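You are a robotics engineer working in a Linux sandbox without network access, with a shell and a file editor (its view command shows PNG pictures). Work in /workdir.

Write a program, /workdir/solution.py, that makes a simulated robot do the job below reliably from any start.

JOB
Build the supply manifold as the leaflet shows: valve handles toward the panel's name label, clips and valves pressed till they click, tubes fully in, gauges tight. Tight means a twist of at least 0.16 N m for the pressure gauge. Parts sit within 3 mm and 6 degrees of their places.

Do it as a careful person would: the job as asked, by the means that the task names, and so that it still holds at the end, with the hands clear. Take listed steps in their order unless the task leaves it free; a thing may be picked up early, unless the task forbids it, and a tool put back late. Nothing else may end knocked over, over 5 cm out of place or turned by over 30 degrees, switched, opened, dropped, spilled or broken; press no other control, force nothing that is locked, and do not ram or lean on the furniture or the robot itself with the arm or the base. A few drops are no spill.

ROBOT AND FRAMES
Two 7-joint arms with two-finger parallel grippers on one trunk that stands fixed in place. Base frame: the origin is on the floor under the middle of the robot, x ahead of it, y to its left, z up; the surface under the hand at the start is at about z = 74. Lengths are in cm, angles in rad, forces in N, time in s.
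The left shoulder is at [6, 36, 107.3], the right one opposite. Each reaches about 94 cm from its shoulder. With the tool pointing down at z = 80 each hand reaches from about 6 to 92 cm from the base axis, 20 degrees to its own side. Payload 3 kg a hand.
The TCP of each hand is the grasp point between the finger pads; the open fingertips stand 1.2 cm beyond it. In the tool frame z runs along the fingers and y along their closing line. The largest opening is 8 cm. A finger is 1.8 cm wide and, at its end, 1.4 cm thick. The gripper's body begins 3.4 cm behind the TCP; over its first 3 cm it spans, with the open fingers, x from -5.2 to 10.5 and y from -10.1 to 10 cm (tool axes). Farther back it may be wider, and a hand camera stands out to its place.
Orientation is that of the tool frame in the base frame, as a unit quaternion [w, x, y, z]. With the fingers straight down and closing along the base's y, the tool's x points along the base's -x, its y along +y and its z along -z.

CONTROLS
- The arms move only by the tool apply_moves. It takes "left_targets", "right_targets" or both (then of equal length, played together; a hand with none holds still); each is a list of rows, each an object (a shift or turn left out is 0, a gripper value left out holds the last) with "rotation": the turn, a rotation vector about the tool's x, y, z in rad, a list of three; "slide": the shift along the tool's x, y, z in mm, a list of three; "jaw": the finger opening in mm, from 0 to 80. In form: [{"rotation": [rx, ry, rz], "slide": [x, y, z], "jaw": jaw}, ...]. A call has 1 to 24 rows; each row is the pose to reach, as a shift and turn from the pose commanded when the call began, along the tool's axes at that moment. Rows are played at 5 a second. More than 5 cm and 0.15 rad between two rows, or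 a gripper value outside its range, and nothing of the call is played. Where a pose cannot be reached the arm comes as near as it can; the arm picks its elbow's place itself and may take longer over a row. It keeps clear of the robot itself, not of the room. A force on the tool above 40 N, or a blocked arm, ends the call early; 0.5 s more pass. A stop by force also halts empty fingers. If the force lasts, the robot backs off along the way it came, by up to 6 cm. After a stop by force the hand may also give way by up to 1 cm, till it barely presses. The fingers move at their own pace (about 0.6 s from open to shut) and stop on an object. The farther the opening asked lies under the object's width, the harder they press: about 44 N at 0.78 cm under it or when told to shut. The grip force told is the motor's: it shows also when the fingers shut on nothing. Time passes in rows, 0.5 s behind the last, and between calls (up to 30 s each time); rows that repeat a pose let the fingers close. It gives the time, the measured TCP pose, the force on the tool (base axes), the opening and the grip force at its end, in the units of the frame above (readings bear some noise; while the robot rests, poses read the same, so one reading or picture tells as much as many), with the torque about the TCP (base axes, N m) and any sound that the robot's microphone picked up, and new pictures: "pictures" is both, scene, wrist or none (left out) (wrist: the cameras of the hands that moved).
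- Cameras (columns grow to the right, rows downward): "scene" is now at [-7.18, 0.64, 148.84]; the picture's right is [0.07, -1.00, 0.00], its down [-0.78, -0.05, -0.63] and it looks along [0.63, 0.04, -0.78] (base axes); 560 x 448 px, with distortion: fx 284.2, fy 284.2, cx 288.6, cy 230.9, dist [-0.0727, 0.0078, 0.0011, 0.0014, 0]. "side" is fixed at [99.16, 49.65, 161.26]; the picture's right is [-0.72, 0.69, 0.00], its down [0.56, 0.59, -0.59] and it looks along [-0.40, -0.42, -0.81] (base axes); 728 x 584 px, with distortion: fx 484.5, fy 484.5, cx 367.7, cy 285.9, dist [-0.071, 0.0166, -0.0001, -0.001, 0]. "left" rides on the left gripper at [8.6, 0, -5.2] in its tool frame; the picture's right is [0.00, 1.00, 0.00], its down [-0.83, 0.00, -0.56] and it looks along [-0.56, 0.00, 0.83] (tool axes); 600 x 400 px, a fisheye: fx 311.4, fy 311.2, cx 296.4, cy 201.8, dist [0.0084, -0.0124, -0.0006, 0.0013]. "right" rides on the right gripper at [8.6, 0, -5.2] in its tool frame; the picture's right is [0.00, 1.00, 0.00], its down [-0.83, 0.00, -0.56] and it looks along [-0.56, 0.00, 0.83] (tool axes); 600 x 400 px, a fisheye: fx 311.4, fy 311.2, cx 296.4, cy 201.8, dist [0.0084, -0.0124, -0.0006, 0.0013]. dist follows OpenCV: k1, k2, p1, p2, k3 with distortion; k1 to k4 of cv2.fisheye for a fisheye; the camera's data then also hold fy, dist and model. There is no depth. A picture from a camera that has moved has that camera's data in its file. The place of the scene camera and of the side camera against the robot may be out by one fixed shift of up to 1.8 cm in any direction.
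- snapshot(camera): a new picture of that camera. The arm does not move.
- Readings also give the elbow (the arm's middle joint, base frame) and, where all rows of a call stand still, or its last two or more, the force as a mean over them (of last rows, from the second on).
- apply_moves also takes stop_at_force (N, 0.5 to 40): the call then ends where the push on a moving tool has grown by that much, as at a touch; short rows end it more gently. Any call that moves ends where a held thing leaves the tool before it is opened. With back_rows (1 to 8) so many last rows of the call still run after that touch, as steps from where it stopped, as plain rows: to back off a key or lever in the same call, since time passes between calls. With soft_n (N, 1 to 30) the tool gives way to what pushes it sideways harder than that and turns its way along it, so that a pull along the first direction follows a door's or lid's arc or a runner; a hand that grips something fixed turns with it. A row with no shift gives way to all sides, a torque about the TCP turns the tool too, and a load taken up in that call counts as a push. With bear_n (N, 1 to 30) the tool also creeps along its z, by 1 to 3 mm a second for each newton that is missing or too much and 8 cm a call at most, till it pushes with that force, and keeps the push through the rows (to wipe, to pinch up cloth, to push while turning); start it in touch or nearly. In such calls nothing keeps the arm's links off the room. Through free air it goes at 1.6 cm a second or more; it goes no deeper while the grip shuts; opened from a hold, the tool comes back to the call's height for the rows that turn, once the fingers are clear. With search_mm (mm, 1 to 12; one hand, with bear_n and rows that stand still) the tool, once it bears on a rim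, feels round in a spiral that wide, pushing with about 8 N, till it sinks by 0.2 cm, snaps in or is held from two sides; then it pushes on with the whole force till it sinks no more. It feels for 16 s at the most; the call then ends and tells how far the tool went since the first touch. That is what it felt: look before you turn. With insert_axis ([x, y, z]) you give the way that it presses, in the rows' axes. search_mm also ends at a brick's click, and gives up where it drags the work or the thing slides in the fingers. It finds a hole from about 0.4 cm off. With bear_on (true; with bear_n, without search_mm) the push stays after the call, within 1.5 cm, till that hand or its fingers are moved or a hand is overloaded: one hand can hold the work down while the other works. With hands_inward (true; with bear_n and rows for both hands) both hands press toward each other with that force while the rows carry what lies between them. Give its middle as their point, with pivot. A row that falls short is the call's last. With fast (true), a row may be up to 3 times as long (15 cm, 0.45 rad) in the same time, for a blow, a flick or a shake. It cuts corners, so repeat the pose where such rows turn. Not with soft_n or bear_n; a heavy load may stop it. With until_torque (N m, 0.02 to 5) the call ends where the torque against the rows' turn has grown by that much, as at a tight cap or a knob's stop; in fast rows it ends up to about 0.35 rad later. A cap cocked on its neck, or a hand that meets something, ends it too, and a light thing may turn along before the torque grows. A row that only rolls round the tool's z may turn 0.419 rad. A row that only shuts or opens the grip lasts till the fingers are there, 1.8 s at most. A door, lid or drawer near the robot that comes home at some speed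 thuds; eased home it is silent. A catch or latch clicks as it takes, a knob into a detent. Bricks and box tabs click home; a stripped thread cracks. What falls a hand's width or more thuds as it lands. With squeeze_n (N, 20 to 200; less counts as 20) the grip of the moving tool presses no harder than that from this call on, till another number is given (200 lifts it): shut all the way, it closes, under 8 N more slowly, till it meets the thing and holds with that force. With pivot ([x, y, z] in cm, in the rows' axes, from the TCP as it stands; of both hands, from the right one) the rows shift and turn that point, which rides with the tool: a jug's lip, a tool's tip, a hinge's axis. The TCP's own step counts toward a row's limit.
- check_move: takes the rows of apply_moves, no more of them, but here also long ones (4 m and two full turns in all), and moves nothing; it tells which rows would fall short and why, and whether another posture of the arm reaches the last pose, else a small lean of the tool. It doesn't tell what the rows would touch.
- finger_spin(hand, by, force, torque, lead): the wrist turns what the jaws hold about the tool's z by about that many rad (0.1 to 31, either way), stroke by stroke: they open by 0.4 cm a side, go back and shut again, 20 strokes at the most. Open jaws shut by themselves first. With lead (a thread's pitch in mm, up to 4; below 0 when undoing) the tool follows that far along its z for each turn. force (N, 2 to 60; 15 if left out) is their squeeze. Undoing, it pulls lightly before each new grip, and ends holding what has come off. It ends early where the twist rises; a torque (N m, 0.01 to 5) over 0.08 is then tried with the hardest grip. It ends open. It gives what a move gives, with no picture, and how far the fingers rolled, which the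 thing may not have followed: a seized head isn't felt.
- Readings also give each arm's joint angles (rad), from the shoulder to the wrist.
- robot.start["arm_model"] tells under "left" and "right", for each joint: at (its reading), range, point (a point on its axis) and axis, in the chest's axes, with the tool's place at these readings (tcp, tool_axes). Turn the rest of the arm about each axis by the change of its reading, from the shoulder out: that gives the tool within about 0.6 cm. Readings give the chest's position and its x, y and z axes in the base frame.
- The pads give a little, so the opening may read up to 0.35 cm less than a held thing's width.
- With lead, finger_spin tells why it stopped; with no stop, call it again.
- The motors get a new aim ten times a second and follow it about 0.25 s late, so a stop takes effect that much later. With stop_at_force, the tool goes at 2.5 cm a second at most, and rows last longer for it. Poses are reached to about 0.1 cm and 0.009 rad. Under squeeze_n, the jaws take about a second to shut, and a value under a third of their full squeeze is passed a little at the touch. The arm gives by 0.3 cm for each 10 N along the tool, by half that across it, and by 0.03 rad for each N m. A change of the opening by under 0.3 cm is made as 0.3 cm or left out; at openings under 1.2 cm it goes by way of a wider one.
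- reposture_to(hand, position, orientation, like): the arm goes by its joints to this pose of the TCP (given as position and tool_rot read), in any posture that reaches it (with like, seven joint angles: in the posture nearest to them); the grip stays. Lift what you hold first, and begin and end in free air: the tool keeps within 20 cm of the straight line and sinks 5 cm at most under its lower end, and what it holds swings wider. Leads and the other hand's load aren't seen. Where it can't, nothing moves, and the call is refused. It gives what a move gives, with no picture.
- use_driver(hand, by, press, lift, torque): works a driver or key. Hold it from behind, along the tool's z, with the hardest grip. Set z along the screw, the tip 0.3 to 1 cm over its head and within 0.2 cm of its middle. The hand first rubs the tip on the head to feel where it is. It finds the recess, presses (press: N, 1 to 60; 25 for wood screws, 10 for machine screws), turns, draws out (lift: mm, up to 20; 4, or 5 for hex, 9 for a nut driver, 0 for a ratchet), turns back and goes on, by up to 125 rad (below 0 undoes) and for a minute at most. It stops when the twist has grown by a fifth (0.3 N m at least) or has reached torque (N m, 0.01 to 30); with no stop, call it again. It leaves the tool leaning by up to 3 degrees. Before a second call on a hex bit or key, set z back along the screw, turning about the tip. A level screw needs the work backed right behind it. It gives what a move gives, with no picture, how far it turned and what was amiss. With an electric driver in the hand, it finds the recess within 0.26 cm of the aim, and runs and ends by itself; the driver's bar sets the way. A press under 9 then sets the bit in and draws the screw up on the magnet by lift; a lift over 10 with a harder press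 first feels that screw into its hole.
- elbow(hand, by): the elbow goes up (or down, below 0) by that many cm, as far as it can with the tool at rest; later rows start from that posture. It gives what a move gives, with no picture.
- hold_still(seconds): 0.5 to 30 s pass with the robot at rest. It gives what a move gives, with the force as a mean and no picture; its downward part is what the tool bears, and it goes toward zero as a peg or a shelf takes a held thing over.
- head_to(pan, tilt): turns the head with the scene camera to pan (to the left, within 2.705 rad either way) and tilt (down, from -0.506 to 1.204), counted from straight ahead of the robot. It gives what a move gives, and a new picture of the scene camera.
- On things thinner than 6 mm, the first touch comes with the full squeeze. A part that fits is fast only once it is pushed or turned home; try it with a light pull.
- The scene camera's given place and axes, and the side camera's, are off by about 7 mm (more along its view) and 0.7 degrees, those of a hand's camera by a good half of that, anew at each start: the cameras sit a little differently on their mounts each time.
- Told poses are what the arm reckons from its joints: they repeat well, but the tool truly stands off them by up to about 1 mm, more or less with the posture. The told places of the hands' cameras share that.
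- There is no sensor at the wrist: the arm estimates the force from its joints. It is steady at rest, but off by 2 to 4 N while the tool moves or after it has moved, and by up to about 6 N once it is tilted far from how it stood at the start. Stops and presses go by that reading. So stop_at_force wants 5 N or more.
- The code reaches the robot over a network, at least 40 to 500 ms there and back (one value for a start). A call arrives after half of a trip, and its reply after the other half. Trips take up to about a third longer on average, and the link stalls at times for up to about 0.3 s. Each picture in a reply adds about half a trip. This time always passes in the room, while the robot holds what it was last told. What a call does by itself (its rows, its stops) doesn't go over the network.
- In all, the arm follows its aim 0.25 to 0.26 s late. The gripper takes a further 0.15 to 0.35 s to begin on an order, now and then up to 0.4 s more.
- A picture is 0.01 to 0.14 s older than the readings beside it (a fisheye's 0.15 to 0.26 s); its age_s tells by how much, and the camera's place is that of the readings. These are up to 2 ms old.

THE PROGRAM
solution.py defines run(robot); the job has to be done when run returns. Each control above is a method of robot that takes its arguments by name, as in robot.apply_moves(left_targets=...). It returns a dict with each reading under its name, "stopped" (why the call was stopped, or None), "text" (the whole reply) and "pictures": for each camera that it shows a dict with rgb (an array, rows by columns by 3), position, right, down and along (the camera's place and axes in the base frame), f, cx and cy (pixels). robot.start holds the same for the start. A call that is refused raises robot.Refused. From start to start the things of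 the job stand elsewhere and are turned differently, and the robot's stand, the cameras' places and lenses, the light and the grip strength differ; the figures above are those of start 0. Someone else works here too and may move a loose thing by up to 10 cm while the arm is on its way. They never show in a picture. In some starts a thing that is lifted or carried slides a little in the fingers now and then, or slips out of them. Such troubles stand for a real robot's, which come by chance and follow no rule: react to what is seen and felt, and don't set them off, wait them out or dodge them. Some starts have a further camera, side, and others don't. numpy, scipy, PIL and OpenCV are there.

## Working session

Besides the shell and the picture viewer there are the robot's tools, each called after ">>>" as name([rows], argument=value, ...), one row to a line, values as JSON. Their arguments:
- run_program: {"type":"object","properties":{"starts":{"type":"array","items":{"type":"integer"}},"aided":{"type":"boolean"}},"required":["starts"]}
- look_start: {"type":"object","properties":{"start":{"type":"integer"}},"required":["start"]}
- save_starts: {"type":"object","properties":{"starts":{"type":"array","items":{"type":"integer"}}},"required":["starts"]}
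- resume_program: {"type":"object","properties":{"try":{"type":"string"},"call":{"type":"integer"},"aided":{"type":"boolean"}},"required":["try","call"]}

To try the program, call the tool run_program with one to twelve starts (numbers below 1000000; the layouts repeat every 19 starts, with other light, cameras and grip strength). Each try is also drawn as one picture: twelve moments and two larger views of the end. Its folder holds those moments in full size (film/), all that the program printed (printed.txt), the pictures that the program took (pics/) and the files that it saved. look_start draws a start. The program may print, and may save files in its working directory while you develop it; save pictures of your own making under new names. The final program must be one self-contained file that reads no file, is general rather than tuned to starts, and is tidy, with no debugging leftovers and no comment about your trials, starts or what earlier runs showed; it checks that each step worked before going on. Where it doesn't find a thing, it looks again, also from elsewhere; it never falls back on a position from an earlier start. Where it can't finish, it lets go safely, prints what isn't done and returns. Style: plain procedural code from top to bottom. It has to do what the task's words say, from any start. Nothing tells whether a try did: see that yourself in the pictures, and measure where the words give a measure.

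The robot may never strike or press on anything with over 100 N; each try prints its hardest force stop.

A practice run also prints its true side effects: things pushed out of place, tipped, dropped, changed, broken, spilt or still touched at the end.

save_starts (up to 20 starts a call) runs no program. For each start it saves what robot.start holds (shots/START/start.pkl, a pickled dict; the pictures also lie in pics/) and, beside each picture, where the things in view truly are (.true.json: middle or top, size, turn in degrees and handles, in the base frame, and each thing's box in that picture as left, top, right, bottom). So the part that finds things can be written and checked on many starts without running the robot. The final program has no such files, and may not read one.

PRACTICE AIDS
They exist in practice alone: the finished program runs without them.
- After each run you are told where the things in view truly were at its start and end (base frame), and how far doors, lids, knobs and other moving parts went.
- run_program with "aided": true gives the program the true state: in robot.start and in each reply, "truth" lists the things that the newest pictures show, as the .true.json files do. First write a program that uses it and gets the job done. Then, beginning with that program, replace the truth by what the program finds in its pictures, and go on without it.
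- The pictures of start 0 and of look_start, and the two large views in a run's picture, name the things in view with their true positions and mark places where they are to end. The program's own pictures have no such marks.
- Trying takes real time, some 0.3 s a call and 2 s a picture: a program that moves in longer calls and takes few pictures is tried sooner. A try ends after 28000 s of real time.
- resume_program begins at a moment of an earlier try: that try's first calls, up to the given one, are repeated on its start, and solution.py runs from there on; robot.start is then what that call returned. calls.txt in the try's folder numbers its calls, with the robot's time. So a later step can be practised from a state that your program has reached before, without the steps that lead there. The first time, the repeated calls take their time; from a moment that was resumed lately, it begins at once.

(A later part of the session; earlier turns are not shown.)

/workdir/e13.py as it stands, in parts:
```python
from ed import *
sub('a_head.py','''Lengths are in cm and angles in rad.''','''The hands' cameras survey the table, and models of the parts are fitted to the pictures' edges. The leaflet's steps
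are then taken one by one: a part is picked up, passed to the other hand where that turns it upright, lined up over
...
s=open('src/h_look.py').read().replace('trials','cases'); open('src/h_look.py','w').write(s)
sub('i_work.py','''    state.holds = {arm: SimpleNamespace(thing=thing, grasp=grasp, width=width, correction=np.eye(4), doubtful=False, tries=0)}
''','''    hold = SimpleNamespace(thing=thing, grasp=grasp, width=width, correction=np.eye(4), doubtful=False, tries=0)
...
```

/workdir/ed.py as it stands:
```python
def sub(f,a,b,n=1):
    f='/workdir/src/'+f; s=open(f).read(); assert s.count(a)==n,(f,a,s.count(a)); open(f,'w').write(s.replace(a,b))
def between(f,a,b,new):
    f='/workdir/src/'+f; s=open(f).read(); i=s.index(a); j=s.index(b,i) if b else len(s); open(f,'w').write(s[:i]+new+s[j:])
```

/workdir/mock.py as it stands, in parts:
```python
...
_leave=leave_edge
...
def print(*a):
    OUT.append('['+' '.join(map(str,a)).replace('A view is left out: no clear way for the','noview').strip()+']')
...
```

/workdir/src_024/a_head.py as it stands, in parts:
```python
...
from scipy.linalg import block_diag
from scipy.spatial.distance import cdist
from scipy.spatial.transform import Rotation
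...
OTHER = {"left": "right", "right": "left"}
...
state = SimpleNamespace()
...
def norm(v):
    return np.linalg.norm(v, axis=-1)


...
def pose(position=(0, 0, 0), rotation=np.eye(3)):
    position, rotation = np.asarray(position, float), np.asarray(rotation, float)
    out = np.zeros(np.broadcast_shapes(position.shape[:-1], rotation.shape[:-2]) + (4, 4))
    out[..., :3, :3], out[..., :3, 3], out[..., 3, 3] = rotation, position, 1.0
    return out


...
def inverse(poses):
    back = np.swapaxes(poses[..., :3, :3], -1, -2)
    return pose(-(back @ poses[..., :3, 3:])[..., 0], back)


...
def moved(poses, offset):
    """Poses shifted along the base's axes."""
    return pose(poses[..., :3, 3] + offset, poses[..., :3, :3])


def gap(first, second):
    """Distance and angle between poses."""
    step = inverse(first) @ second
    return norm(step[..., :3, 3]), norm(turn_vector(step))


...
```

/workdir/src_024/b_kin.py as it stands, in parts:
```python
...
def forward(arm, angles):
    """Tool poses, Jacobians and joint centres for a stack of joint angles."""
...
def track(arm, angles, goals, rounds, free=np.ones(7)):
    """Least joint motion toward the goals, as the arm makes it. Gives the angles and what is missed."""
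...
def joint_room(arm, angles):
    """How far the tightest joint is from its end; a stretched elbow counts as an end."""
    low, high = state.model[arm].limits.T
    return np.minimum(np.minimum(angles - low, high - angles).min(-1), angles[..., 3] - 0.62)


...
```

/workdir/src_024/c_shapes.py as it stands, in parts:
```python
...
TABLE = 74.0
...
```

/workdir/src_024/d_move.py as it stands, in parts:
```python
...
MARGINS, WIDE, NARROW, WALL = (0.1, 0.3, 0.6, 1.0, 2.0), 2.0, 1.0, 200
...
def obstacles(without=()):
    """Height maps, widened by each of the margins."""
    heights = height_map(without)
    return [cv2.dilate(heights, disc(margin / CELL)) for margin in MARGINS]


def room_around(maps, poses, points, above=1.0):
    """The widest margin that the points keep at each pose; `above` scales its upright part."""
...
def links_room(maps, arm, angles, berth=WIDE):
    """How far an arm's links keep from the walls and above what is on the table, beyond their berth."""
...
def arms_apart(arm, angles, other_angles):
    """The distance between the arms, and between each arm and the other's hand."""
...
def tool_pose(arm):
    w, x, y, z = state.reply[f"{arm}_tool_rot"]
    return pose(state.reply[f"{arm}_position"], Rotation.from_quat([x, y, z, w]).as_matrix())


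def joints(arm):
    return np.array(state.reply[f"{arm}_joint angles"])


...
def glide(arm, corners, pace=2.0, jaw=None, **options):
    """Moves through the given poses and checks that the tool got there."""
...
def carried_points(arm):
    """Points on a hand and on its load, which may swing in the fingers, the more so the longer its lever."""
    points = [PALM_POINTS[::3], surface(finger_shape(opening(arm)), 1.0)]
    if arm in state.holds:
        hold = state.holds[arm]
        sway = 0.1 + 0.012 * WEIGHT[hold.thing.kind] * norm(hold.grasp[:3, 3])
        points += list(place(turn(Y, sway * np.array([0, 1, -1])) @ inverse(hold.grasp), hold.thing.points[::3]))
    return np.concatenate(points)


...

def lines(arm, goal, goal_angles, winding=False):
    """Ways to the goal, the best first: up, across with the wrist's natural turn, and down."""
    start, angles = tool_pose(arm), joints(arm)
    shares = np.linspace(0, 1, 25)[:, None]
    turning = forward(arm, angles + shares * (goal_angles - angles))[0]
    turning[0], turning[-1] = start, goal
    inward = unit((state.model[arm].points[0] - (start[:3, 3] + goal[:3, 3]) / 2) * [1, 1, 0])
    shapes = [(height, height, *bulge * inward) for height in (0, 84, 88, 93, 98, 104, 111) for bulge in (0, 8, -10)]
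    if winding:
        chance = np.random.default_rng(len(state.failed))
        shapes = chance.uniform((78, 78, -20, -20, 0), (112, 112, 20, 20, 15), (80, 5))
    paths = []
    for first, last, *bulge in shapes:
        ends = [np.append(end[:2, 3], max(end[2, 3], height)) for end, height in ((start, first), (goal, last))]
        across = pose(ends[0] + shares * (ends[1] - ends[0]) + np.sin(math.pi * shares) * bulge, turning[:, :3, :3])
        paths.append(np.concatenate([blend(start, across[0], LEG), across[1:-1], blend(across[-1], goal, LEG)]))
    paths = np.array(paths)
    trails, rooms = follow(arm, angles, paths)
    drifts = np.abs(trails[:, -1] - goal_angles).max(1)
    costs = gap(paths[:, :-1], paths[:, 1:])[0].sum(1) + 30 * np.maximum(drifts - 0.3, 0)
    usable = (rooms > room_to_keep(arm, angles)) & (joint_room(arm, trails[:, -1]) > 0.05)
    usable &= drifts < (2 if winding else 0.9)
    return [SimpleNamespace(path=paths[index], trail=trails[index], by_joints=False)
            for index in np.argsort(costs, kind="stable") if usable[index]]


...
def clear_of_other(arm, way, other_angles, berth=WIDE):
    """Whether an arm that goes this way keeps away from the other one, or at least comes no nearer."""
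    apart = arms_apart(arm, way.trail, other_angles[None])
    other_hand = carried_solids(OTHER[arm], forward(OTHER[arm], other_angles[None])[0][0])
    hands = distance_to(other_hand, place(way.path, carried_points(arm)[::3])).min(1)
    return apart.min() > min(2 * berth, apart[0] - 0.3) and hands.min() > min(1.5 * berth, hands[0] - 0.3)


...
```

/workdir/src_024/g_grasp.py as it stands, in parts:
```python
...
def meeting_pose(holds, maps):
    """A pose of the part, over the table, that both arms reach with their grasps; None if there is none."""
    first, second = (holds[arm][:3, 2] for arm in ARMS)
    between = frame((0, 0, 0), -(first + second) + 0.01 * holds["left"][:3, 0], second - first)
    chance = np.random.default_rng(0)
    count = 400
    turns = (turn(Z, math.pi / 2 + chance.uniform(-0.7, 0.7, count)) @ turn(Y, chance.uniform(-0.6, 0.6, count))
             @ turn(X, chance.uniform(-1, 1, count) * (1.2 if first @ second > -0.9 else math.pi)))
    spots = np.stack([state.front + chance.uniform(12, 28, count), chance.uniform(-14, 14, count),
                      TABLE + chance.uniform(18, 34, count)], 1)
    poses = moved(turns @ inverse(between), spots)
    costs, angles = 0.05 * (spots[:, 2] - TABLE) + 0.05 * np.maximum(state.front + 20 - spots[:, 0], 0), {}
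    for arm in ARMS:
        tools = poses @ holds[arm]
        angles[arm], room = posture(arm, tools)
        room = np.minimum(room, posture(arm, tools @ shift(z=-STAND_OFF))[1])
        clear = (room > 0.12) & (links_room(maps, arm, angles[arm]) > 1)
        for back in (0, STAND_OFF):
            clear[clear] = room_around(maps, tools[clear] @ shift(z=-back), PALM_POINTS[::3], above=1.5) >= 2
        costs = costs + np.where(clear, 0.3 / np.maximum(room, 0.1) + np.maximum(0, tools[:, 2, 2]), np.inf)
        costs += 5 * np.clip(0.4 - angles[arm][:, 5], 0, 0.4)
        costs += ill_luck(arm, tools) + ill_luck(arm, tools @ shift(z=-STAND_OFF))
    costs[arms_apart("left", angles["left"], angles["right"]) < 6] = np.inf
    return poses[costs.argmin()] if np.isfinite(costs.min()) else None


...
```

```bash
cd /workdir; cat mock.py; cat allmock.sh; cat mc.py; cat src/b_kin.py
```

```text
"""kinematic mock of the robot: runs the whole job with perception stubbed. python3 mock.py layouts..."""
import sys,os,time,glob,pickle,builtins
for _f in sorted(glob.glob('/workdir/src/[a-w]_*.py')): exec(compile(open(_f).read(),_f,'exec'))
import json
from PIL import Image
RUNS={**{n:f'013_start{n}' for n in (3,7,8)},**{n:f'014_start{n}' for n in (0,1,2,4,5,6,9,10,11,12,13,14)},**{n:f'015_start{n}' for n in (15,16,17,18)}}
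RNG=np.random.default_rng(int(os.environ.get("SEED",0))); V=os.environ.get('V')
np.set_printoptions(linewidth=220,suppress=True,legacy='1.25')
class Mock:
    Refused=RuntimeError
    def __init__(s,start):
        s.start=start; s.q={a:np.array(start[a+'_joint angles']) for a in ARMS}; s.o={a:8.0 for a in ARMS}; s.t=0; s.calls=0; s.rep=0; s.big=0; s.wall=99; s.apart=99; s.room=9
    def reply(s,stopped=None):
        s.calls+=1; r=dict(stopped=stopped,text='',clock=s.t)
        for a in ARMS:
            T=forward(a,s.q[a][None])[0][0]; x,y,z,w=Rotation.from_matrix(T[:3,:3]).as_quat()
            r.update({a+'_position':T[:3,3],a+'_tool_rot':[w,x,y,z],a+'_joint angles':s.q[a],a+'_opening':s.o[a],a+'_wrist_force':np.zeros(3)})
        return r
    def apply_moves(s,**k):
        a='left' if 'left_targets' in k else 'right'; rows=k[a+'_targets']; assert 1<=len(rows)<=24,len(rows)
        T=tool_pose(a); P=np.array([T@moved(spin(r['rotation']),np.array(r['slide'])/10) for r in rows])
        d,g=gap(np.concatenate([T[None],P[:-1]]),P); assert d.max()<5 and g.max()<0.15,(d.max(),g.max())
        tr,room=follow(a,s.q[a],P[None]); s.q[a]=track(a,tr[:,-1],P[-1:],2)[0][0]; s.t+=0.2*len(rows)+0.7
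        s.wall=min(s.wall,(state.left-link_balls(a,tr[0])[...,1]-LINK_RADII).min()); s.apart=min(s.apart,arms_apart(a,tr[0],s.q[OTHER[a]][None]).min()); s.room=min(s.room,room[0])
        if room[0]<0: print('   OUT OF RANGE',a,np.round(s.q[a],2),np.round(P[-1][:3,3]))
        if 'jaw' in rows[-1] and not (a in state.holds and rows[-1]['jaw']==0): s.o[a]=rows[-1]['jaw']/10
        return s.reply()
    def reposture_to(s,hand,position,orientation,like): s.big+=np.abs(s.q[hand]-like).max()>0.45; s.q[hand]=np.array(like); s.rep+=1; s.t+=1.5; return s.reply()
    def finger_spin(s,**k): s.o[k['hand']]=6.4; return s.reply('twist')
def look(arm): return None
def check_surroundings(*a): pass
def fit_held(*a): pass
def fit_seat(*a): pass
def astray(*a): return []
def handle_offset(*a): return 0
def refine(*a): pass
def shut_on(arm,thing,width): state.robot.o[arm]=width; state.reply=state.robot.reply()
def press(*a): state.clicks+=1
def sits_on_seat(t,*a): t.support=1; return True
def search(*a):
    print('   search'); state.things+=state.lost; state.lost=[]
_plan=next_pick
def next_pick(step):
    p=_plan(step); t=p.thing; lean=math.degrees(math.acos(np.clip(-(t.pose@p.grasp)[2,2],-1,1)))
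    if p.cost>5: OUT.append(f"{t.kind[0]}{p.arm[0].upper()}{p.cost:.0f}/{lean:.0f}"+(f"h{p.way.room:.1f}" if p.way else '')+('' if p.mounting else f">({p.goal[0,3]:.0f},{p.goal[1,3]:.0f})"))
    return p
_leave=leave_edge
def leave_edge(arm):
    b=tool_pose(arm)[:3,3]; e=state.holds[arm].thing.pose[0,3]-state.front; _leave(arm)
    if e<12: OUT.append(f"<{state.holds[arm].thing.kind[0]}{e:.0f}:{np.round(tool_pose(arm)[:3,3]-b).astype(int).tolist()}>".replace(' ',''))
def print(*a):
    OUT.append('['+' '.join(map(str,a)).replace('A view is left out: no clear way for the','noview').strip()+']')
_failure=failure
def failure(arm,where,message):
    if V:
        import traceback
        maps=obstacles(); angles,room=posture(arm,where[None]); P=builtins.print
        P('  FAIL',message,[f.name for f in traceback.extract_stack()[-5:-1]],'from',np.round(tool_pose(arm)[:3,3]),np.round(joints(arm),2),'to',np.round(where[:3,3]),np.round(angles[0],2),np.round(room,2),'holds',list(state.holds),'other',np.round(tool_pose(OTHER[arm])[:3,3]))
        pts=carried_points(arm); why=[]
        for route in ROUTES[:2]:
          why.append('|')
          for w in list(route(arm,where,angles[0]))[:14]:
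            fine=paced(w.path,1.2); lifting=np.min([norm(fine[:,:2,3]-end[:2,3])+gap(fine,end)[1]*10 for end in w.path[[0,-1]]],0); L=links_room(maps,arm,w.trail)
            why.append('H'*int(not (room_around(maps,fine,pts)>=np.minimum(lifting-0.2,2)).all())+'L'*int(L.min()<min(0,L[0]-.3))+'O'*int(not clear_of_other(arm,w,joints(OTHER[arm]))))
        P('     ',' '.join(why),'goal apart',arms_apart(arm,angles,joints(OTHER[arm])[None]).round(1),'hands',distance_to(carried_solids(OTHER[arm],tool_pose(OTHER[arm])),place(where,pts)).min().round(1),'room',room_around(maps,np.array([tool_pose(arm),where]),pts))
    return _failure(arm,where,message)
def world(n):
    st=pickle.load(open(f'shots/{n}/start.pkl','rb')); robot=Mock(st); 
    state.reply=st; state.model={a:read_arm_model(a) for a in ARMS}; robot.start=dict(st,**robot.reply())
    begin(robot)
    for arm in ARMS: glide(arm, moved(tool_pose(arm), Z * max(0, 108 - tool_pose(arm)[2, 3])), 4.0, 8)
    for arm in ARMS: retire(arm)
    f=sorted(glob.glob(f'/workdir/runs/{RUNS[n]}/pics/*_scene.png'))[-1]; d=json.load(open(f[:-4]+'.json')); d['rgb']=np.array(Image.open(f).convert('RGB'))
    v=new_view('scene',d,None); state.gain['scene']=white_balance([v.rgb]); read_colours(v); find_table(v); state.things=find_leaflet(v); lay_ground(UNSEEN,2.0)
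    if not os.environ.get('NOTOUR'): OUT.append(f'views {len(tour())}')
    nud,th,state.mount=pickle.load(open(f'det/{n}.pkl','rb')); state.things=[new_thing(*t[:3]) for t in th]
    lay_ground(TABLE,0.4); mark_pegs(); state.panel=[t for t in state.things if t.kind=='panel'][0]
    for t in state.things:
        if t.kind in PARTS: t.pose=resting_prior(t)[1]
        if t.kind in REVERSIBLE and (t.pose[2,2]<-0.5 or abs(t.pose[2,2])<0.5 and RNG.random()<0.5): t.pose=t.pose@FLIP
    state.steps=leaflet_steps()
if __name__=='__main__':
    for n in map(int,sys.argv[1:]):
        OUT=[]; t0=time.time(); RNG=np.random.default_rng(n+100*int(os.environ.get('SEED',0))); world(n); r=state.robot
        for i,step in enumerate(state.steps):
            if not accomplish(step): OUT.append(f'FAILED {i}'); break
        for a in ARMS: travel(a,rest_pose(a))
        builtins.print(n,f'{time.time()-t0:.0f}s t{r.t:.0f} rep{r.rep}/{r.big} wall{r.wall:.1f} ap{r.apart:.1f} room{r.room:.2f}',' '.join(OUT),flush=True)
export OMP_NUM_THREADS=1 OPENBLAS_NUM_THREADS=1; (python3 mock.py 0 1 2 3 4 5 6 7 8 9 > a.txt 2>&1 & python3 mock.py 10 11 12 13 14 15 16 17 18 >b.txt 2>&1; wait); cat a.txt b.txt | sed 's/Setback: //g; s/no clear way for the/noway/g'
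"""random dropped poses: can the part still be taken? python3 mc.py seed count"""
import sys,os; os.environ['NOTOUR']='1'
src=open('/workdir/mock.py').read().split("if __name__")[0]; exec(src)
P=builtins.print
def rest_on(t,where):
    t.pose=where; fl=floor_map(); pts=place(t.pose,t.dense); t.pose=moved(where,(fl[cells_of(pts)]-pts[:,2]).max()*Z)
    c=t.pose[:3,3]; pts=place(t.pose,t.dense); low=pts[pts[:,2]-fl[cells_of(pts)]<0.12]
    return norm(low[:,:2].mean(0)-c[:2])<1.2 and all(overlap(t,o)<0.02 for o in neighbours(t,0) if o.kind in PARTS) and c[0]>state.front+2 and c[2]<TABLE+4
def scene(seed):
    global OUT,RNG
    OUT=[]; RNG=R=np.random.default_rng(seed); n=int(R.integers(19)); world(n); k=int(R.integers(2,20))
    for s in state.steps[:k]:
        c=[t for t in loose_parts() if (t.kind,t.colour)==(s.kind,s.colour)]; t=c[R.integers(len(c))]
        t.pose,t.home,t.mounted,s.part=seat_of(s),s.home,True,t
    s=state.steps[k]; c=[t for t in loose_parts() if (t.kind,t.colour)==(s.kind,s.colour)]; t=c[R.integers(len(c))]; o=t.pose[:3,3].copy(); t.top_known=True
    while True:
        turns={'clip':[np.eye(4),turn(X,math.pi),turn(Y,math.pi/2)],'gauge':[turn(X,math.pi),turn(X,1.0)],'tube':[turn(X,math.pi/2)],'valve':[lying_turn(t,turn(Y,math.pi/2)@turn(Z,a)) for a in (-1,-2.2)]}[t.kind]
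        w=moved(turn(Z,R.uniform(0,6.28))@turns[R.integers(len(turns))],o+np.append(R.normal(0,8,2),0))
        if rest_on(t,w): break
    rolled=False
    if t.kind=='tube':
        d=np.cross(Z,t.pose[:3,2])*0.1
        for _ in range(int(R.exponential(80))):
            b=t.pose
            if not rest_on(t,moved(b,d)) or t.pose[2,3]>b[2,3]+0.03: t.pose=b; rolled=True; break
    return n,k,s,t,rolled
if __name__=='__main__':
  for seed in (range(int(sys.argv[1]),int(sys.argv[1])+int(sys.argv[2])) if len(sys.argv)==3 else map(int,sys.argv[2:])):
    n,k,s,t,rolled=scene(seed); t0=time.time(); p=plan_step([t],seat_of(s))
    P(seed,'L',n,k,t.kind,np.round(t.pose[:3,3],1),'rolled'*rolled,f'{p.cost:.0f}',f'{time.time()-t0:.0f}s',flush=True)
# ---------------------------------------------------------------- the arms' kinematics

def read_arm_model(arm):
    """An arm's joint axes and its tool in the base frame, as the robot tells them."""
    told = state.reply["arm_model"][arm]
    chest = pose(state.reply["chest position"], np.transpose(state.reply["chest axes"]))
    axes = unit(np.array(told["axis"]) @ chest[:3, :3].T)
    cross = np.array([np.cross(np.eye(3), axis) for axis in axes])
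    tool = chest @ frame(told["tcp"], told["tool_axes"][2], told["tool_axes"][0])
    return SimpleNamespace(at=np.array(told["at"]), limits=np.array(told["range"]), axes=axes, cross=cross,
                           points=place(chest, told["point"]), tool=tool)


def forward(arm, angles):
    """Tool poses, Jacobians and joint centres for a stack of joint angles."""
    model = state.model[arm]
    change = (angles - model.at)[..., None, None]
    turns = np.eye(3) + np.sin(change) * model.cross + (1 - np.cos(change)) * (model.cross @ model.cross)
    links = pose(model.points - (turns @ model.points[..., None])[..., 0], turns)
    for joint in range(1, 7):
        links[:, joint] = links[:, joint - 1] @ links[:, joint]
    axes = (links[..., :3, :3] @ model.axes[..., None])[..., 0]
    centres = (links[..., :3, :3] @ model.points[..., None])[..., 0] + links[..., :3, 3]
    tool = links[:, 6] @ model.tool
    jacobian = np.concatenate([np.cross(axes, tool[:, None, :3, 3] - centres) / 30, axes], -1)
    return tool, np.swapaxes(jacobian, 1, 2), centres


def track(arm, angles, goals, rounds, free=np.ones(7)):
    """Least joint motion toward the goals, as the arm makes it. Gives the angles and what is missed."""
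    for done in range(rounds + 1):
        tool, jacobian, _ = forward(arm, angles)
        error = np.concatenate([(goals[:, :3, 3] - tool[:, :3, 3]) / 30, turn_vector(goals @ inverse(tool))], 1)
        if done == rounds:
            return angles, norm(error) * 30
        jacobian = jacobian * free
        across = np.swapaxes(jacobian, 1, 2)
        step = (across @ np.linalg.solve(jacobian @ across + 2e-4 * np.eye(6), error[..., None]))[..., 0]
        angles = angles + step / np.maximum(1.0, np.abs(step).max(1, keepdims=True) / 0.5)


def joint_room(arm, angles):
    """How far the tightest joint is from its end; a stretched elbow counts as an end."""
    low, high = state.model[arm].limits.T
    return np.minimum(np.minimum(angles - low, high - angles).min(-1), angles[..., 3] - 0.62)


def room_to_keep(arm, angles):
    """The room that a way from these angles must leave: a little, or at least as much as they have."""
    return min(0.03, joint_room(arm, angles) - 0.02)


# The joints that may move while the elbow stays up.
ELBOW_UP = np.array([1, 1, 0, 1, 1, 1, 1.0])


def posture(arm, goals):
    """Elbow-up joint angles for the goals, and their room to the joints' ends (below 0: out of reach)."""
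    model = state.model[arm]
    ahead = goals[:, :3, 3] - 15 * goals[:, :3, 2] - model.points[0]
    angles = np.tile([0.0, 0.2, 0.0, 2.0, 0.0, 1.0, -0.8], (len(goals), 1))
    angles[:, 0] = np.arctan2(ahead[:, 1], ahead[:, 0]) * model.axes[0, 2]
    tool = forward(arm, angles)[0]
    swing = np.cross(tool[:, :3, 2], goals[:, :3, 2])
    swing = unit(swing) * np.arctan2(norm(swing), (tool[:, :3, 2] * goals[:, :3, 2]).sum(1))[:, None]
    roll = turn_vector(inverse(spin(swing) @ tool) @ goals)[:, 2]
    angles[:, 6] += roll * np.sign(model.axes[6] @ model.tool[:3, 2])
    angles, missed = track(arm, angles, goals, 10, free=ELBOW_UP)
    middle = model.limits[6].mean()
    angles[:, 6] = (angles[:, 6] - middle + math.pi) % (2 * math.pi) - math.pi + middle
    return angles, np.where(missed < 0.05, joint_room(arm, angles), -1.0)


def follow(arm, start, paths):
    """Joint angles along a stack of tool paths, and each path's least room to the joints' ends."""
    angles = np.broadcast_to(start, (len(paths), 7))
    trail, room = [], np.full(len(paths), np.inf)
    for index in range(paths.shape[1]):
        angles, missed = track(arm, angles, paths[:, index], 2)
        room = np.minimum(room, np.where(missed < 0.3, joint_room(arm, angles), -1.0))
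        trail.append(angles)
    return np.stack(trail, 1), room
```

```bash
cd /workdir; export OMP_NUM_THREADS=1 OPENBLAS_NUM_THREADS=1; python3 - <<'E'
s=open('mock.py').read()
s=s.replace("        if room[0]<0: print(","        s.carry(a,P)\n        if room[0]<0: print(")
s=s.replace("s.big+=np.abs(s.q[hand]-like).max()>0.45;","s.big+=np.abs(s.q[hand]-like).max()>0.45; s.carry(hand,forward(hand,np.linspace(s.q[hand],like,6))[0]);")
s=s.replace("    def finger_spin(","""    def carry(s,a,P):
        if a in state.holds and CARRIES: CARRIES[-1][1].extend((P@inverse(state.holds[a].grasp))[:,:3,3])
    def finger_spin(""")
a=s.index("_leave=leave_edge"); b=s.index("def print(")
s=s[:a]+"""CARRIES=[]
_pick=pick
def pick(plan):
    CARRIES.append((plan.thing.kind,[plan.thing.pose[:3,3]])); _pick(plan)
def exposure():
    tot=0; bad=[]
    for kind,c in CARRIES:
        c=np.array(c); ds=norm(np.diff(c,axis=0)); m=(c[1:]+c[:-1])/2; d=m[:,0]-state.front
        r=np.where(d<0,1,np.exp(-(d/(0.7*np.maximum(m[:,2]-TABLE-1.5,0.5)))**2)/2)*(kind!='header'); e=(r*ds).sum(); tot+=e
        if e>1.5: k=r.argmax(); bad.append(f"{kind[0]}{e:.1f}/{ds.sum():.0f}cm d{c[0,0]-state.front:.0f}>{c[-1,0]-state.front:.0f} peak{r[k]:.2f}@{ds[:k].sum():.0f}(d{d[k]:.0f},h{m[k,2]-TABLE:.0f})")
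    CARRIES.clear()
    return f"EXPO {tot:.1f} "+' | '.join(bad)
"""+s[b:]
s=s.replace("' '.join(OUT),flush=True)","' '.join(OUT),'\\n    ',exposure(),flush=True)")
open('mock.py','w').write(s)
E
export NOTOUR=1; (python3 mock.py 0 1 2 3 4 > a.txt 2>&1 & python3 mock.py 5 6 7 8 9 >b.txt 2>&1; wait); cat a.txt b.txt | tee expo_base.txt | cut -c1-700
```

```text
0 93s t1093 rep40/11 wall6.3 ap4.1 room0.04 hL10/15h2.4 vL6/2h2.9 vL6/16h2.2 tL10/15>(50,46) tR11/0>(57,-42) vL7/7h1.7 vL7/15h1.9 vR9/18h1.8 tR10/0>(50,22) tL11/0>(63,25) vL8/14h2.4 
     EXPO 82.5 c2.0/52cm d31>7 peak0.20@46(d7,h12) | c2.5/60cm d6>33 peak0.24@10(d6,h12) | v2.3/78cm d12>15 peak0.12@66(d12,h16) | v4.1/64cm d29>10 peak0.27@52(d10,h21) | t9.2/60cm d13>15 peak0.30@29(d7,h15) | t9.9/48cm d11>10 peak0.39@26(d5,h16) | t15.1/95cm d17>14 peak0.27@70(d14,h27) | v15.4/109cm d15>13 peak0.29@90(d14,h28) | t4.2/65cm d27>18 peak0.16@51(d19,h27) | t12.4/63cm d13>13 peak0.28@47(d13,h27)
1 74s t918 rep24/2 wall6.5 ap4.2 room0.10 hR8/0 cR8/0>(49,14) tL12/15>(49,48) vR13/18>(48,-50) cL8/30h2.7 vL6/18h2.2 vL10/32h1.5 vR7/18h3.3 
     EXPO 61.0 t19.2/108cm d11>15 peak0.32@56(d8,h18) | v2.6/48cm d15>14 peak0.22@24(d5,h9) | v3.4/91cm d8>14 peak0.06@17(d12,h14) | t3.2/42cm d12>14 peak0.13@37(d14,h19) | v7.2/79cm d13>15 peak0.18@30(d10,h16) | t19.7/94cm d15>15 peak0.28@76(d15,h29)
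2 72s t811 rep27/5 wall4.9 ap4.7 room0.06 hL5/29 hR8/0 vL7/17h2.2 vL7/31h2.3 vL10/24h1.4 vL11/9h1.4 
     EXPO 30.2 c2.8/40cm d6>23 peak0.28@10(d6,h12) | v1.7/82cm d28>30 peak0.06@54(d22,h23) | v2.9/64cm d18>22 peak0.10@18(d18,h21) | v2.2/62cm d10>21 peak0.11@21(d15,h18) | t6.1/64cm d17>22 peak0.19@22(d18,h27) | t11.5/79cm d10>21 peak0.29@28(d14,h29)
3 64s t903 rep20/6 wall17.1 ap5.7 room0.06 cR6/15>(41,-0) cL7/8>(41,-0) tR12/15>(50,-38) vR7/1h2.9 vL7/17h2.5 vL7/15h2.7 vL8/17h2.1 
     EXPO 63.5 t17.5/103cm d11>15 peak0.31@55(d8,h18) | t7.9/85cm d15>28 peak0.23@22(d15,h26) | v10.1/89cm d9>19 peak0.25@44(d13,h24) | v5.4/64cm d6>19 peak0.28@10(d6,h12) | v5.8/82cm d7>19 peak0.22@52(d13,h22) | t6.2/63cm d19>19 peak0.16@23(d19,h27) | t5.4/57cm d12>19 peak0.19@32(d11,h17)
4 52s t962 rep25/12 wall8.8 ap5.2 room0.10 hR8/0 cR7/15>(57,-11) gR6/15>(57,-11) vL6/15h3.6 vL7/16h1.9 vL7/16h1.9 vL5/30 vR6/13h3.6 
     EXPO 42.2 c3.1/38cm d14>10 peak0.24@20(d5,h10) | g2.5/44cm d12>15 peak0.17@27(d8,h13) | v5.3/81cm d25>21 peak0.13@59(d21,h28) | v5.5/80cm d18>26 peak0.18@23(d18,h27) | v5.0/84cm d21>32 peak0.16@30(d16,h23) | t6.5/60cm d11>21 peak0.22@32(d11,h19) | t5.1/69cm d18>26 peak0.18@22(d18,h27) | t3.4/71cm d25>32 peak0.13@32(d20,h27)
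5 64s t835 rep22/10 wall6.2 ap4.0 room0.13 cR6/15 vL6/17h2.0 vL8/10h1.9 vL9/17h2.8 vR7/30h2.3 vR9/16h1.5 
     EXPO 21.3 v2.1/75cm d7>30 peak0.07@56(d19,h21) | v2.3/82cm d3>23 peak0.22@4(d3,h6) | v3.7/62cm d16>23 peak0.13@24(d12,h16) | t8.4/75cm d9>23 peak0.25@27(d14,h26)
6 78s t959 rep34/9 wall7.8 ap4.1 room0.04 tR7/15>(42,-34) vL8/0h2.5 vL10/20h1.5 vL11/15h2.7 vR6/16h1.9 vR8/16h1.7 vR9/32h1.3 
     EXPO 30.7 v5.6/61cm d5>25 peak0.29@13(d6,h12) | v3.0/76cm d30>22 peak0.12@55(d22,h28) | v1.6/72cm d8>27 peak0.07@40(d27,h29) | v5.4/77cm d6>32 peak0.26@13(d7,h14) | t7.2/56cm d12>22 peak0.24@27(d10,h19) | t4.3/68cm d19>27 peak0.15@22(d19,h27)
7 76s t982 rep25/6 wall3.0 ap4.2 room0.11 hL6/0>(55,-10) cL6/15>(54,-8) gL6/30h2.0 vL7/1h2.9 vL8/45>(54,-8) vR10/16h1.4 vR7/17h2.5 tR10/0>(56,12) vR10/11h1.4 
     EXPO 19.3 v2.4/76cm d6>34 peak0.07@39(d18,h20) | t1.9/72cm d28>14 peak0.07@45(d12,h13) | v3.6/104cm d30>25 peak0.14@78(d12,h17) | t7.7/68cm d14>25 peak0.27@22(d14,h27)
8 106s t1061 rep39/13 wall2.9 ap3.1 room0.06 cL6/0 tR9/15>(50,36) tL10/0>(64,36) tL11/0>(52,-25) vR12/7>(50,-60) cL14/0>(66,10) vR11/0>(58,-60) gR11/15>(50,-72) cL6/30h2.8 vR6/7h3.1 vR10/0h2.7 tR10/0>(51,12) vR7/9h2.1 
     EXPO 89.1 t15.6/104cm d11>14 peak0.29@49(d7,h16) | c2.5/37cm d16>9 peak0.20@21(d5,h9) | g1.9/115cm d30>14 peak0.05@78(d12,h13) | v2.1/81cm d22>24 peak0.07@41(d15,h17) | v4.6/97cm d13>13 peak0.20@84(d13,h22) | t3.3/41cm d10>13 peak0.16@36(d13,h19) | v2.5/75cm d4>18 peak0.13@54(d23,h29) | t12.4/101cm d25>15 peak0.27@74(d15,h29) | v10.2/117cm d29>13 peak0.30@97(d13,h28) | t7.3/57cm d15>18 peak0.24@22(d15,h26) | t20.8/88cm d13>13 peak0.32@69(d13,h29)
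9 95s t1112 rep48/16 wall3.3 ap4.8 room0.06 hL6/0>(52,-10) cR6/0 vR8/21>(60,-59) tR6/0>(68,-53) tL10/0>(60,37) vL10/8>(72,44) gR10/30>(52,-10) vL6/16h2.1 tL10/0>(72,30) vL7/5h3.5 vR7/3h2.8 vR7/6h2.7 vR8/7h2.0 
     EXPO 71.8 g14.3/104cm d44>6 peak0.44@80(d6,h25) | g2.6/54cm d6>28 peak0.21@24(d12,h20) | v9.0/104cm d16>19 peak0.22@36(d9,h16) | v13.3/116cm d13>19 peak0.27@46(d8,h16) | v11.1/112cm d4>19 peak0.24@52(d9,h16) | t7.1/78cm d22>19 peak0.16@62(d19,h27) | t10.6/74cm d11>19 peak0.26@25(d14,h27)
```

```bash
cd /workdir; export OMP_NUM_THREADS=1 OPENBLAS_NUM_THREADS=1; cat > e14.py <<'E'
from ed import *
sub('d_move','''def lines(arm, goal, goal_angles, winding=False):
    """Ways to the goal, the best first: up, across with the wrist's natural turn, and down."""''','''def fall_risk(centres):
    """The chance that a part which fell from each of these places would bounce off the table's front edge."""
    scatter = 0.7 * np.maximum(centres[..., 2] - TABLE - 1.5, 0.5)
    inward = (centres[..., 0] - state.front) / scatter
    return np.where(inward > 0, np.exp(-inward ** 2) / 2, 1.0)


def load_risk(arm, tools):
    """The fall risk of a hand's load at each tool pose."""
    return fall_risk((tools @ inverse(state.holds[arm].grasp))[..., :3, 3]) if arm in state.holds else 0.0


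def lines(arm, goal, goal_angles, winding=False):
    """Ways to the goal: up, across with the wrist's natural turn, and down.

    The short ones come first, and with a load those that keep it low and away from the table's edge.
    """''')
sub('d_move','''    if winding:
        chance''','''    if arm in state.holds:
        firsts, lasts = (np.arange(end[2, 3], 105, 3) for end in (start, goal))
        shapes += itertools.product(firsts, lasts, (0, 7, 14), [0], (0, 4))
    if winding:
        chance''')
sub('d_move','''    costs = gap(paths[:, :-1], paths[:, 1:])[0].sum(1) + 30 * np.maximum(drifts - 0.3, 0)
''','''    costs = (gap(paths[:, :-1], paths[:, 1:])[0] * (1 + 20 * load_risk(arm, paths[:, 1:]))).sum(1)
    costs += 30 * np.maximum(drifts - 0.3, 0)
''')
sub('g_grasp','''state.front + chance.uniform(12, 28, count)''','''state.front + chance.uniform(13, 31, count)''')
sub('g_grasp','''0.05 * (spots[:, 2] - TABLE) + 0.05 * np.maximum(state.front + 20 - spots[:, 0], 0), {}''','''0.05 * (spots[:, 2] - TABLE) + 10 * fall_risk(spots), {}''')
E
cat ed.py; python3 e14.py; export NOTOUR=1; (python3 mock.py 0 1 2 3 > a.txt 2>&1 & python3 mock.py 5 6 8 >b.txt 2>&1; wait); cat a.txt b.txt | cut -c1-600
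```

```text
def sub(f,a,b,n=1):
    f='/workdir/src/'+f; s=open(f).read(); assert s.count(a)==n,(f,a,s.count(a)); open(f,'w').write(s.replace(a,b))
def between(f,a,b,new):
    f='/workdir/src/'+f; s=open(f).read(); i=s.index(a); j=s.index(b,i) if b else len(s); open(f,'w').write(s[:i]+new+s[j:])
0 100s t1093 rep40/11 wall6.3 ap4.1 room0.04 hL10/15h2.4 vL6/2h2.9 vL6/16h2.2 tL10/15>(50,46) tR11/0>(57,-42) vL7/7h1.7 vL7/15h1.9 vR9/18h1.8 tR10/0>(50,22) tL11/0>(63,25) vL8/14h2.4 
     EXPO 82.5 c2.0/52cm d31>7 peak0.20@46(d7,h12) | c2.5/60cm d6>33 peak0.24@10(d6,h12) | v2.3/78cm d12>15 peak0.12@66(d12,h16) | v4.1/64cm d29>10 peak0.27@52(d10,h21) | t9.2/60cm d13>15 peak0.30@29(d7,h15) | t9.9/48cm d11>10 peak0.39@26(d5,h16) | t15.1/95cm d17>14 peak0.27@70(d14,h27) | v15.4/109cm d15>13 peak0.29@90(d14,h28) | t4.2/65cm d27>18 peak0.16@51(d19,h27) | t12.4/63cm d13>13 peak0.28@47(d13,h27)
1 79s t918 rep24/2 wall6.5 ap4.2 room0.10 hR8/0 cR8/0>(49,14) tL12/15>(49,48) vR13/18>(48,-50) cL8/30h2.7 vL6/18h2.2 vL10/32h1.5 vR7/18h3.3 
     EXPO 61.0 t19.2/108cm d11>15 peak0.32@56(d8,h18) | v2.6/48cm d15>14 peak0.22@24(d5,h9) | v3.4/91cm d8>14 peak0.06@17(d12,h14) | t3.2/42cm d12>14 peak0.13@37(d14,h19) | v7.2/79cm d13>15 peak0.18@30(d10,h16) | t19.7/94cm d15>15 peak0.28@76(d15,h29)
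2 74s t811 rep27/5 wall4.9 ap4.7 room0.06 hL5/29 hR8/0 vL7/17h2.2 vL7/31h2.3 vL10/24h1.4 vL11/9h1.4 
     EXPO 30.2 c2.8/40cm d6>23 peak0.28@10(d6,h12) | v1.7/82cm d28>30 peak0.06@54(d22,h23) | v2.9/64cm d18>22 peak0.10@18(d18,h21) | v2.2/62cm d10>21 peak0.11@21(d15,h18) | t6.1/64cm d17>22 peak0.19@22(d18,h27) | t11.5/79cm d10>21 peak0.29@28(d14,h29)
3 65s t903 rep20/6 wall17.1 ap5.7 room0.06 cR6/15>(41,-0) cL7/8>(41,-0) tR12/15>(50,-38) vR7/1h2.9 vL7/17h2.5 vL7/15h2.7 vL8/17h2.1 
     EXPO 63.5 t17.5/103cm d11>15 peak0.31@55(d8,h18) | t7.9/85cm d15>28 peak0.23@22(d15,h26) | v10.1/89cm d9>19 peak0.25@44(d13,h24) | v5.4/64cm d6>19 peak0.28@10(d6,h12) | v5.8/82cm d7>19 peak0.22@52(d13,h22) | t6.2/63cm d19>19 peak0.16@23(d19,h27) | t5.4/57cm d12>19 peak0.19@32(d11,h17)
5 68s t835 rep22/10 wall6.2 ap4.0 room0.13 cR6/15 vL6/17h2.0 vL8/10h1.9 vL9/17h2.8 vR7/30h2.3 vR9/16h1.5 
     EXPO 21.3 v2.1/75cm d7>30 peak0.07@56(d19,h21) | v2.3/82cm d3>23 peak0.22@4(d3,h6) | v3.7/62cm d16>23 peak0.13@24(d12,h16) | t8.4/75cm d9>23 peak0.25@27(d14,h26)
6 85s t959 rep34/9 wall7.8 ap4.1 room0.04 tR7/15>(42,-34) vL8/0h2.5 vL10/20h1.5 vL11/15h2.7 vR6/16h1.9 vR8/16h1.7 vR9/32h1.3 
     EXPO 30.7 v5.6/61cm d5>25 peak0.29@13(d6,h12) | v3.0/76cm d30>22 peak0.12@55(d22,h28) | v1.6/72cm d8>27 peak0.07@40(d27,h29) | v5.4/77cm d6>32 peak0.26@13(d7,h14) | t7.2/56cm d12>22 peak0.24@27(d10,h19) | t4.3/68cm d19>27 peak0.15@22(d19,h27)
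8 106s t1061 rep39/13 wall2.9 ap3.1 room0.06 cL6/0 tR9/15>(50,36) tL10/0>(64,36) tL11/0>(52,-25) vR12/7>(50,-60) cL14/0>(66,10) vR11/0>(58,-60) gR11/15>(50,-72) cL6/30h2.8 vR6/7h3.1 vR10/0h2.7 tR10/0>(51,12) vR7/9h2.1 
     EXPO 89.1 t15.6/104cm d11>14 peak0.29@49(d7,h16) | c2.5/37cm d16>9 peak0.20@21(d5,h9) | g1.9/115cm d30>14 peak0.05@78(d12,h13) | v2.1/81cm d22>24 peak0.07@41(d15,h17) | v4.6/97cm d13>13 peak0.20@84(d13,h22) | t3.3/41cm d10>13 peak0.16@36(d13,h19) | v2.5/75cm d4>18 peak0.13@54(d23,h29) | t12.4/101cm d25>15 peak0.27@74(d15,h29) | v10.2/117cm d29>13 peak0.30@97(d13,h28) | t7.3/57cm d15>18 peak0.24@22(d15,h26) | t20.8/88cm d13>13 peak0.32@69(d13,h29)Traceback (most recent call last):
  File "/workdir/e14.py", line 2, in <module>
    sub('d_move','''def lines(arm, goal, goal_angles, winding=False):
    ~~~^^^^^^^^^^^^^^^^^^^^^^^^^^^^^^^^^^^^^^^^^^^^^^^^^^^^^^^^^^^^^^
        """Ways to the goal, the best first: up, across with the wrist's natural turn, and down."""''','''def fall_risk(centres):
        ^^^^^^^^^^^^^^^^^^^^^^^^^^^^^^^^^^^^^^^^^^^^^^^^^^^^^^^^^^^^^^^^^^^^^^^^^^^^^^^^^^^^^^^^^^^^^^^^^^^^^^^^^^^^^^^^^^^^^^^^^
    ...<14 lines>...
        The short ones come first, and with a load those that keep it low and away from the table's edge.
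        ^^^^^^^^^^^^^^^^^^^^^^^^^^^^^^^^^^^^^^^^^^^^^^^^^^^^^^^^^^^^^^^^^^^^^^^^^^^^^^^^^^^^^^^^^^^^^^^^^
        """''')
        ^^^^^^^
  File "/workdir/ed.py", line 2, in sub
    f='/workdir/src/'+f; s=open(f).read(); assert s.count(a)==n,(f,a,s.count(a)); open(f,'w').write(s.replace(a,b))
                           ~~~~^^^
FileNotFoundError: [Errno 2] No such file or directory: '/workdir/src/d_move'
```

```bash
cd /workdir; export OMP_NUM_THREADS=1 OPENBLAS_NUM_THREADS=1; sed -i "s/sub('d_move'/sub('d_move.py'/; s/sub('g_grasp'/sub('g_grasp.py'/" e14.py; python3 e14.py || exit; export NOTOUR=1; (python3 mock.py 0 1 2 3 > a.txt 2>&1 & python3 mock.py 5 6 8 >b.txt 2>&1; wait); cat a.txt b.txt | cut -c1-500
```

```text
0 106s t1090 rep47/13 wall6.3 ap4.1 room0.05 hL10/15h2.4 vL6/2h2.9 vL6/16h2.2 tL10/15>(50,46) tR11/0>(57,-42) vL7/7h1.7 vL7/15h1.9 vR9/18h1.8 tR10/0>(50,22) tL11/0>(63,25) vL8/14h2.4 
     EXPO 30.1 v2.3/61cm d29>10 peak0.18@52(d11,h17) | t3.6/56cm d13>15 peak0.11@39(d15,h19) | t4.8/42cm d11>10 peak0.25@37(d10,h19) | v7.8/100cm d15>13 peak0.15@35(d20,h28) | t1.8/56cm d27>18 peak0.13@41(d19,h25) | t3.8/61cm d13>13 peak0.24@50(d13,h23)
1 101s t918 rep31/5 wall6.5 ap4.2 room0.10 hR8/0 cR8/0>(49,14) tL12/15>(49,48) vR13/18>(48,-50) cL8/30h2.7 vL6/18h2.2 vL10/32h1.5 vR7/18h3.3 
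     EXPO 12.2 t2.7/48cm d12>14 peak0.18@38(d15,h22) | t3.6/82cm d15>15 peak0.20@67(d16,h25)
2 85s t799 rep25/3 wall3.9 ap4.7 room0.06 hL5/29 hR8/0 vL7/17h2.2 vL7/31h2.3 vL10/24h1.4 vL11/9h1.4 
     EXPO 7.2 c2.0/41cm d6>23 peak0.21@10(d7,h12) | t1.8/63cm d10>21 peak0.08@50(d22,h25)
3 95s t893 rep19/8 wall17.1 ap5.7 room0.03 cR6/15>(41,-0) cL7/8>(41,-0) tR12/15>(50,-38) vR7/1h2.9 vL7/17h2.5 vL7/15h2.7 vL8/17h2.1 
     EXPO 12.6 v1.8/82cm d9>19 peak0.08@20(d14,h17) | v2.6/71cm d6>19 peak0.22@7(d6,h10) | t1.5/53cm d19>19 peak0.11@40(d20,h25) | t1.9/60cm d12>19 peak0.11@47(d20,h25)
5 79s t842 rep20/6 wall6.2 ap3.0 room0.13 cR6/15 vL6/17h2.0 vL8/10h1.9 vL9/17h2.8 vR7/30h2.3 vR9/16h1.5 
     EXPO 8.2 v2.9/81cm d16>23 peak0.10@53(d25,h29) | t2.2/67cm d9>23 peak0.07@54(d23,h25)
6 96s t964 rep36/10 wall7.8 ap4.1 room0.04 tR7/15>(42,-34) vL8/0h2.5 vL10/20h1.5 vL11/15h2.7 vR6/16h1.9 vR8/16h1.7 vR9/32h1.3 
     EXPO 8.5 v2.3/83cm d5>25 peak0.23@7(d5,h10) | v1.8/70cm d6>32 peak0.20@10(d7,h11) | t2.0/59cm d12>22 peak0.08@45(d22,h25)
8 160s t1047 rep42/20 wall1.5 ap2.4 room0.07 cL6/0 tR9/15>(50,36) tL10/0>(64,36) tL11/0>(52,-25) vR12/7>(50,-60) cL14/0>(66,10) vR11/0>(58,-60) gR11/15>(50,-72) cL6/30h2.8 vR6/7h3.1 vR10/0h2.7 tR10/0>(51,12) vR7/9h2.1 
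     EXPO 17.3 t1.6/43cm d10>13 peak0.16@38(d13,h19) | t2.5/86cm d25>15 peak0.17@65(d16,h23) | t1.7/59cm d15>18 peak0.12@48(d18,h23) | t5.0/78cm d13>13 peak0.24@66(d13,h23)
```

```bash
cd /workdir; export OMP_NUM_THREADS=1 OPENBLAS_NUM_THREADS=1; cat > e15.py <<'E'
from ed import *
between('i_work.py','def leave_edge(arm):','def pick(plan):','''def leave_edge(arm):
    """Carries a part from near the table's front edge inward, along the lane where it can be kept lowest."""
    here, maps = tool_pose(arm), obstacles()
    if load_risk(arm, moved(here, 10 * Z)) < 0.05:
        return
    offsets = 1.2 * (np.indices((13, 25, 6)).reshape(3, -1).T - 12 * Y)
    tools, aloft = moved(here, offsets), moved(here, offsets * (X + Y) + 10 * Z)
    angles, missed = track(arm, np.tile(joints(arm), (len(tools), 1)), tools, 5)
    free = (room_around(maps, tools, carried_points(arm)) >= NARROW) | ~offsets[:, :2].any(1)
    free &= (missed < 0.1) & (joint_room(arm, angles) > 0.08) & (links_room(maps, arm, angles) > 0.5)
    free &= arms_apart(arm, angles, joints(OTHER[arm])[None]) > 3 * WIDE
    tolls, steps = np.where(free, 0.02 + load_risk(arm, tools), 100), cdist(offsets, offsets)
    costs, before = dijkstra((steps < 1.8) * steps * tolls, indices=norm(offsets).argmin(), return_predecessors=True)
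    lane = [(costs + 12 * load_risk(arm, aloft)).argmin()]
    while before[lane[0]] >= 0:
        lane.insert(0, before[lane[0]])
    if len(lane) > 1 and clear_of_other(arm, SimpleNamespace(path=tools[lane], trail=angles[lane]), joints(OTHER[arm])):
        glide(arm, tools[lane[1:]], 1.5)


''')
sub('a_head.py','from scipy.spatial.distance','from scipy.sparse.csgraph import dijkstra\nfrom scipy.spatial.distance')
s=open('mock.py').read()
s=s.replace("def print(","""_leave=leave_edge
def leave_edge(arm):
    b=tool_pose(arm)[:3,3]; e=state.holds[arm].thing.pose[0,3]-state.front; _leave(arm)
    if e<14: OUT.append(f"<{state.holds[arm].thing.kind[0]}{e:.0f}:{np.round(tool_pose(arm)[:3,3]-b).astype(int).tolist()}>".replace(' ',''))
def print(""",1)
open('mock.py','w').write(s)
E
python3 e15.py || exit; export NOTOUR=1; (python3 mock.py 0 1 2 3 > a.txt 2>&1 & python3 mock.py 5 6 8 >b.txt 2>&1; wait); cat a.txt b.txt | cut -c1-500
```

```text
0 131s t1107 rep43/11 wall6.3 ap4.1 room0.05 hL10/15h2.4 <c6:[14,12,0]> <g13:[11,0,0]> vL6/2h2.9 vL6/16h2.2 <v12:[11,0,0]> tL10/15>(50,46) tR11/0>(57,-42) vL7/7h1.7 <t14:[11,0,0]> <t11:[14,0,0]> vL7/15h1.9 <v5:[14,0,0]> vR9/18h1.8 tR10/0>(50,22) tL11/0>(63,25) <t10:[14,7,0]> vL8/14h2.4 <t13:[12,0,0]> 
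     EXPO 26.9 v2.3/60cm d29>10 peak0.18@50(d11,h17) | t5.8/62cm d11>10 peak0.27@49(d9,h18) | v7.0/108cm d15>13 peak0.14@47(d23,h31) | t1.8/56cm d27>18 peak0.13@41(d19,h25) | t4.1/69cm d13>13 peak0.24@58(d13,h23)
1 112s t936 rep32/5 wall6.5 ap4.2 room0.09 hR8/0 cR8/0>(49,14) tL12/15>(49,48) <t11:[14,4,0]> vR13/18>(48,-50) cL8/30h2.7 <c6:[13,6,2]> <v10:[13,0,2]> vL6/18h2.2 vL10/32h1.5 <v8:[14,0,2]> <t12:[13,0,0]> vR7/18h3.3 <v13:[8,0,0]> 
     EXPO 10.7 t2.4/60cm d12>14 peak0.18@51(d14,h22) | t3.4/92cm d15>15 peak0.20@77(d16,h25)
2 93s t806 rep22/3 wall3.9 ap5.5 room0.06 hL5/29 hR8/0 <c10:[12,0,0]> <c6:[14,-5,5]> vL7/17h2.2 vL7/31h2.3 <v6:[14,1,0]> vL10/24h1.4 <t10:[14,-5,0]> vL11/9h1.4 <v10:[12,-1,2]> <t10:[14,0,0]> 
     EXPO 3.9 
3 88s t912 rep19/8 wall17.1 ap5.7 room0.03 cR6/15>(41,-0) <c6:[14,0,6]> cL7/8>(41,-0) <c12:[10,0,0]> <c6:[14,0,6]> tR12/15>(50,-38) <t11:[13,-5,0]> vR7/1h2.9 <v5:[14,-6,0]> vL7/17h2.5 <v9:[14,-1,1]> vL7/15h2.7 <v6:[14,5,1]> vL8/17h2.1 <v7:[14,5,6]> <t12:[13,1,0]> 
     EXPO 8.2 t1.5/53cm d19>19 peak0.11@40(d20,h25)
5 94s t853 rep19/6 wall6.2 ap3.0 room0.09 <c7:[14,1,0]> cR6/15 <c13:[10,0,4]> <c7:[13,-7,1]> vL6/17h2.0 <v7:[14,0,0]> vL8/10h1.9 vL9/17h2.8 <t12:[14,0,0]> vR7/30h2.3 <v3:[14,-1,0]> vR9/16h1.5 <t9:[14,7,0]> 
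     EXPO 6.1 v2.9/81cm d16>23 peak0.10@54(d25,h29)
6 116s t974 rep35/9 wall7.8 ap5.4 room0.04 tR7/15>(42,-34) vL8/0h2.5 vL10/20h1.5 <v5:[14,-5,2]> vL11/15h2.7 <v6:[14,0,0]> <t12:[14,0,0]> vR6/16h1.9 vR8/16h1.7 <v8:[14,0,0]> vR9/32h1.3 <v6:[14,8,2]> <t12:[14,-5,0]> <t13:[11,5,0]> 
     EXPO 3.5 
8 174s t1068 rep38/15 wall1.5 ap2.5 room0.06 cL6/0 <c8:[13,2,0]> tR9/15>(50,36) <t11:[14,4,0]> tL10/0>(64,36) tL11/0>(52,-25) vR12/7>(50,-60) <v6:[14,0,0]> cL14/0>(66,10) vR11/0>(58,-60) gR11/15>(50,-72) cL6/30h2.8 <g13:[10,0,0]> vR6/7h3.1 <v13:[8,0,0]> <t10:[14,0,0]> vR10/0h2.7 <v4:[14,-5,0]> tR10/0>(51,12) vR7/9h2.1 <t13:[11,0,0]> 
     EXPO 16.4 t1.6/52cm d10>13 peak0.16@47(d13,h19) | t2.5/86cm d25>15 peak0.17@65(d16,h23) | t1.8/58cm d15>18 peak0.10@48(d19,h22) | t4.2/88cm d13>13 peak0.24@78(d13,h23)
```

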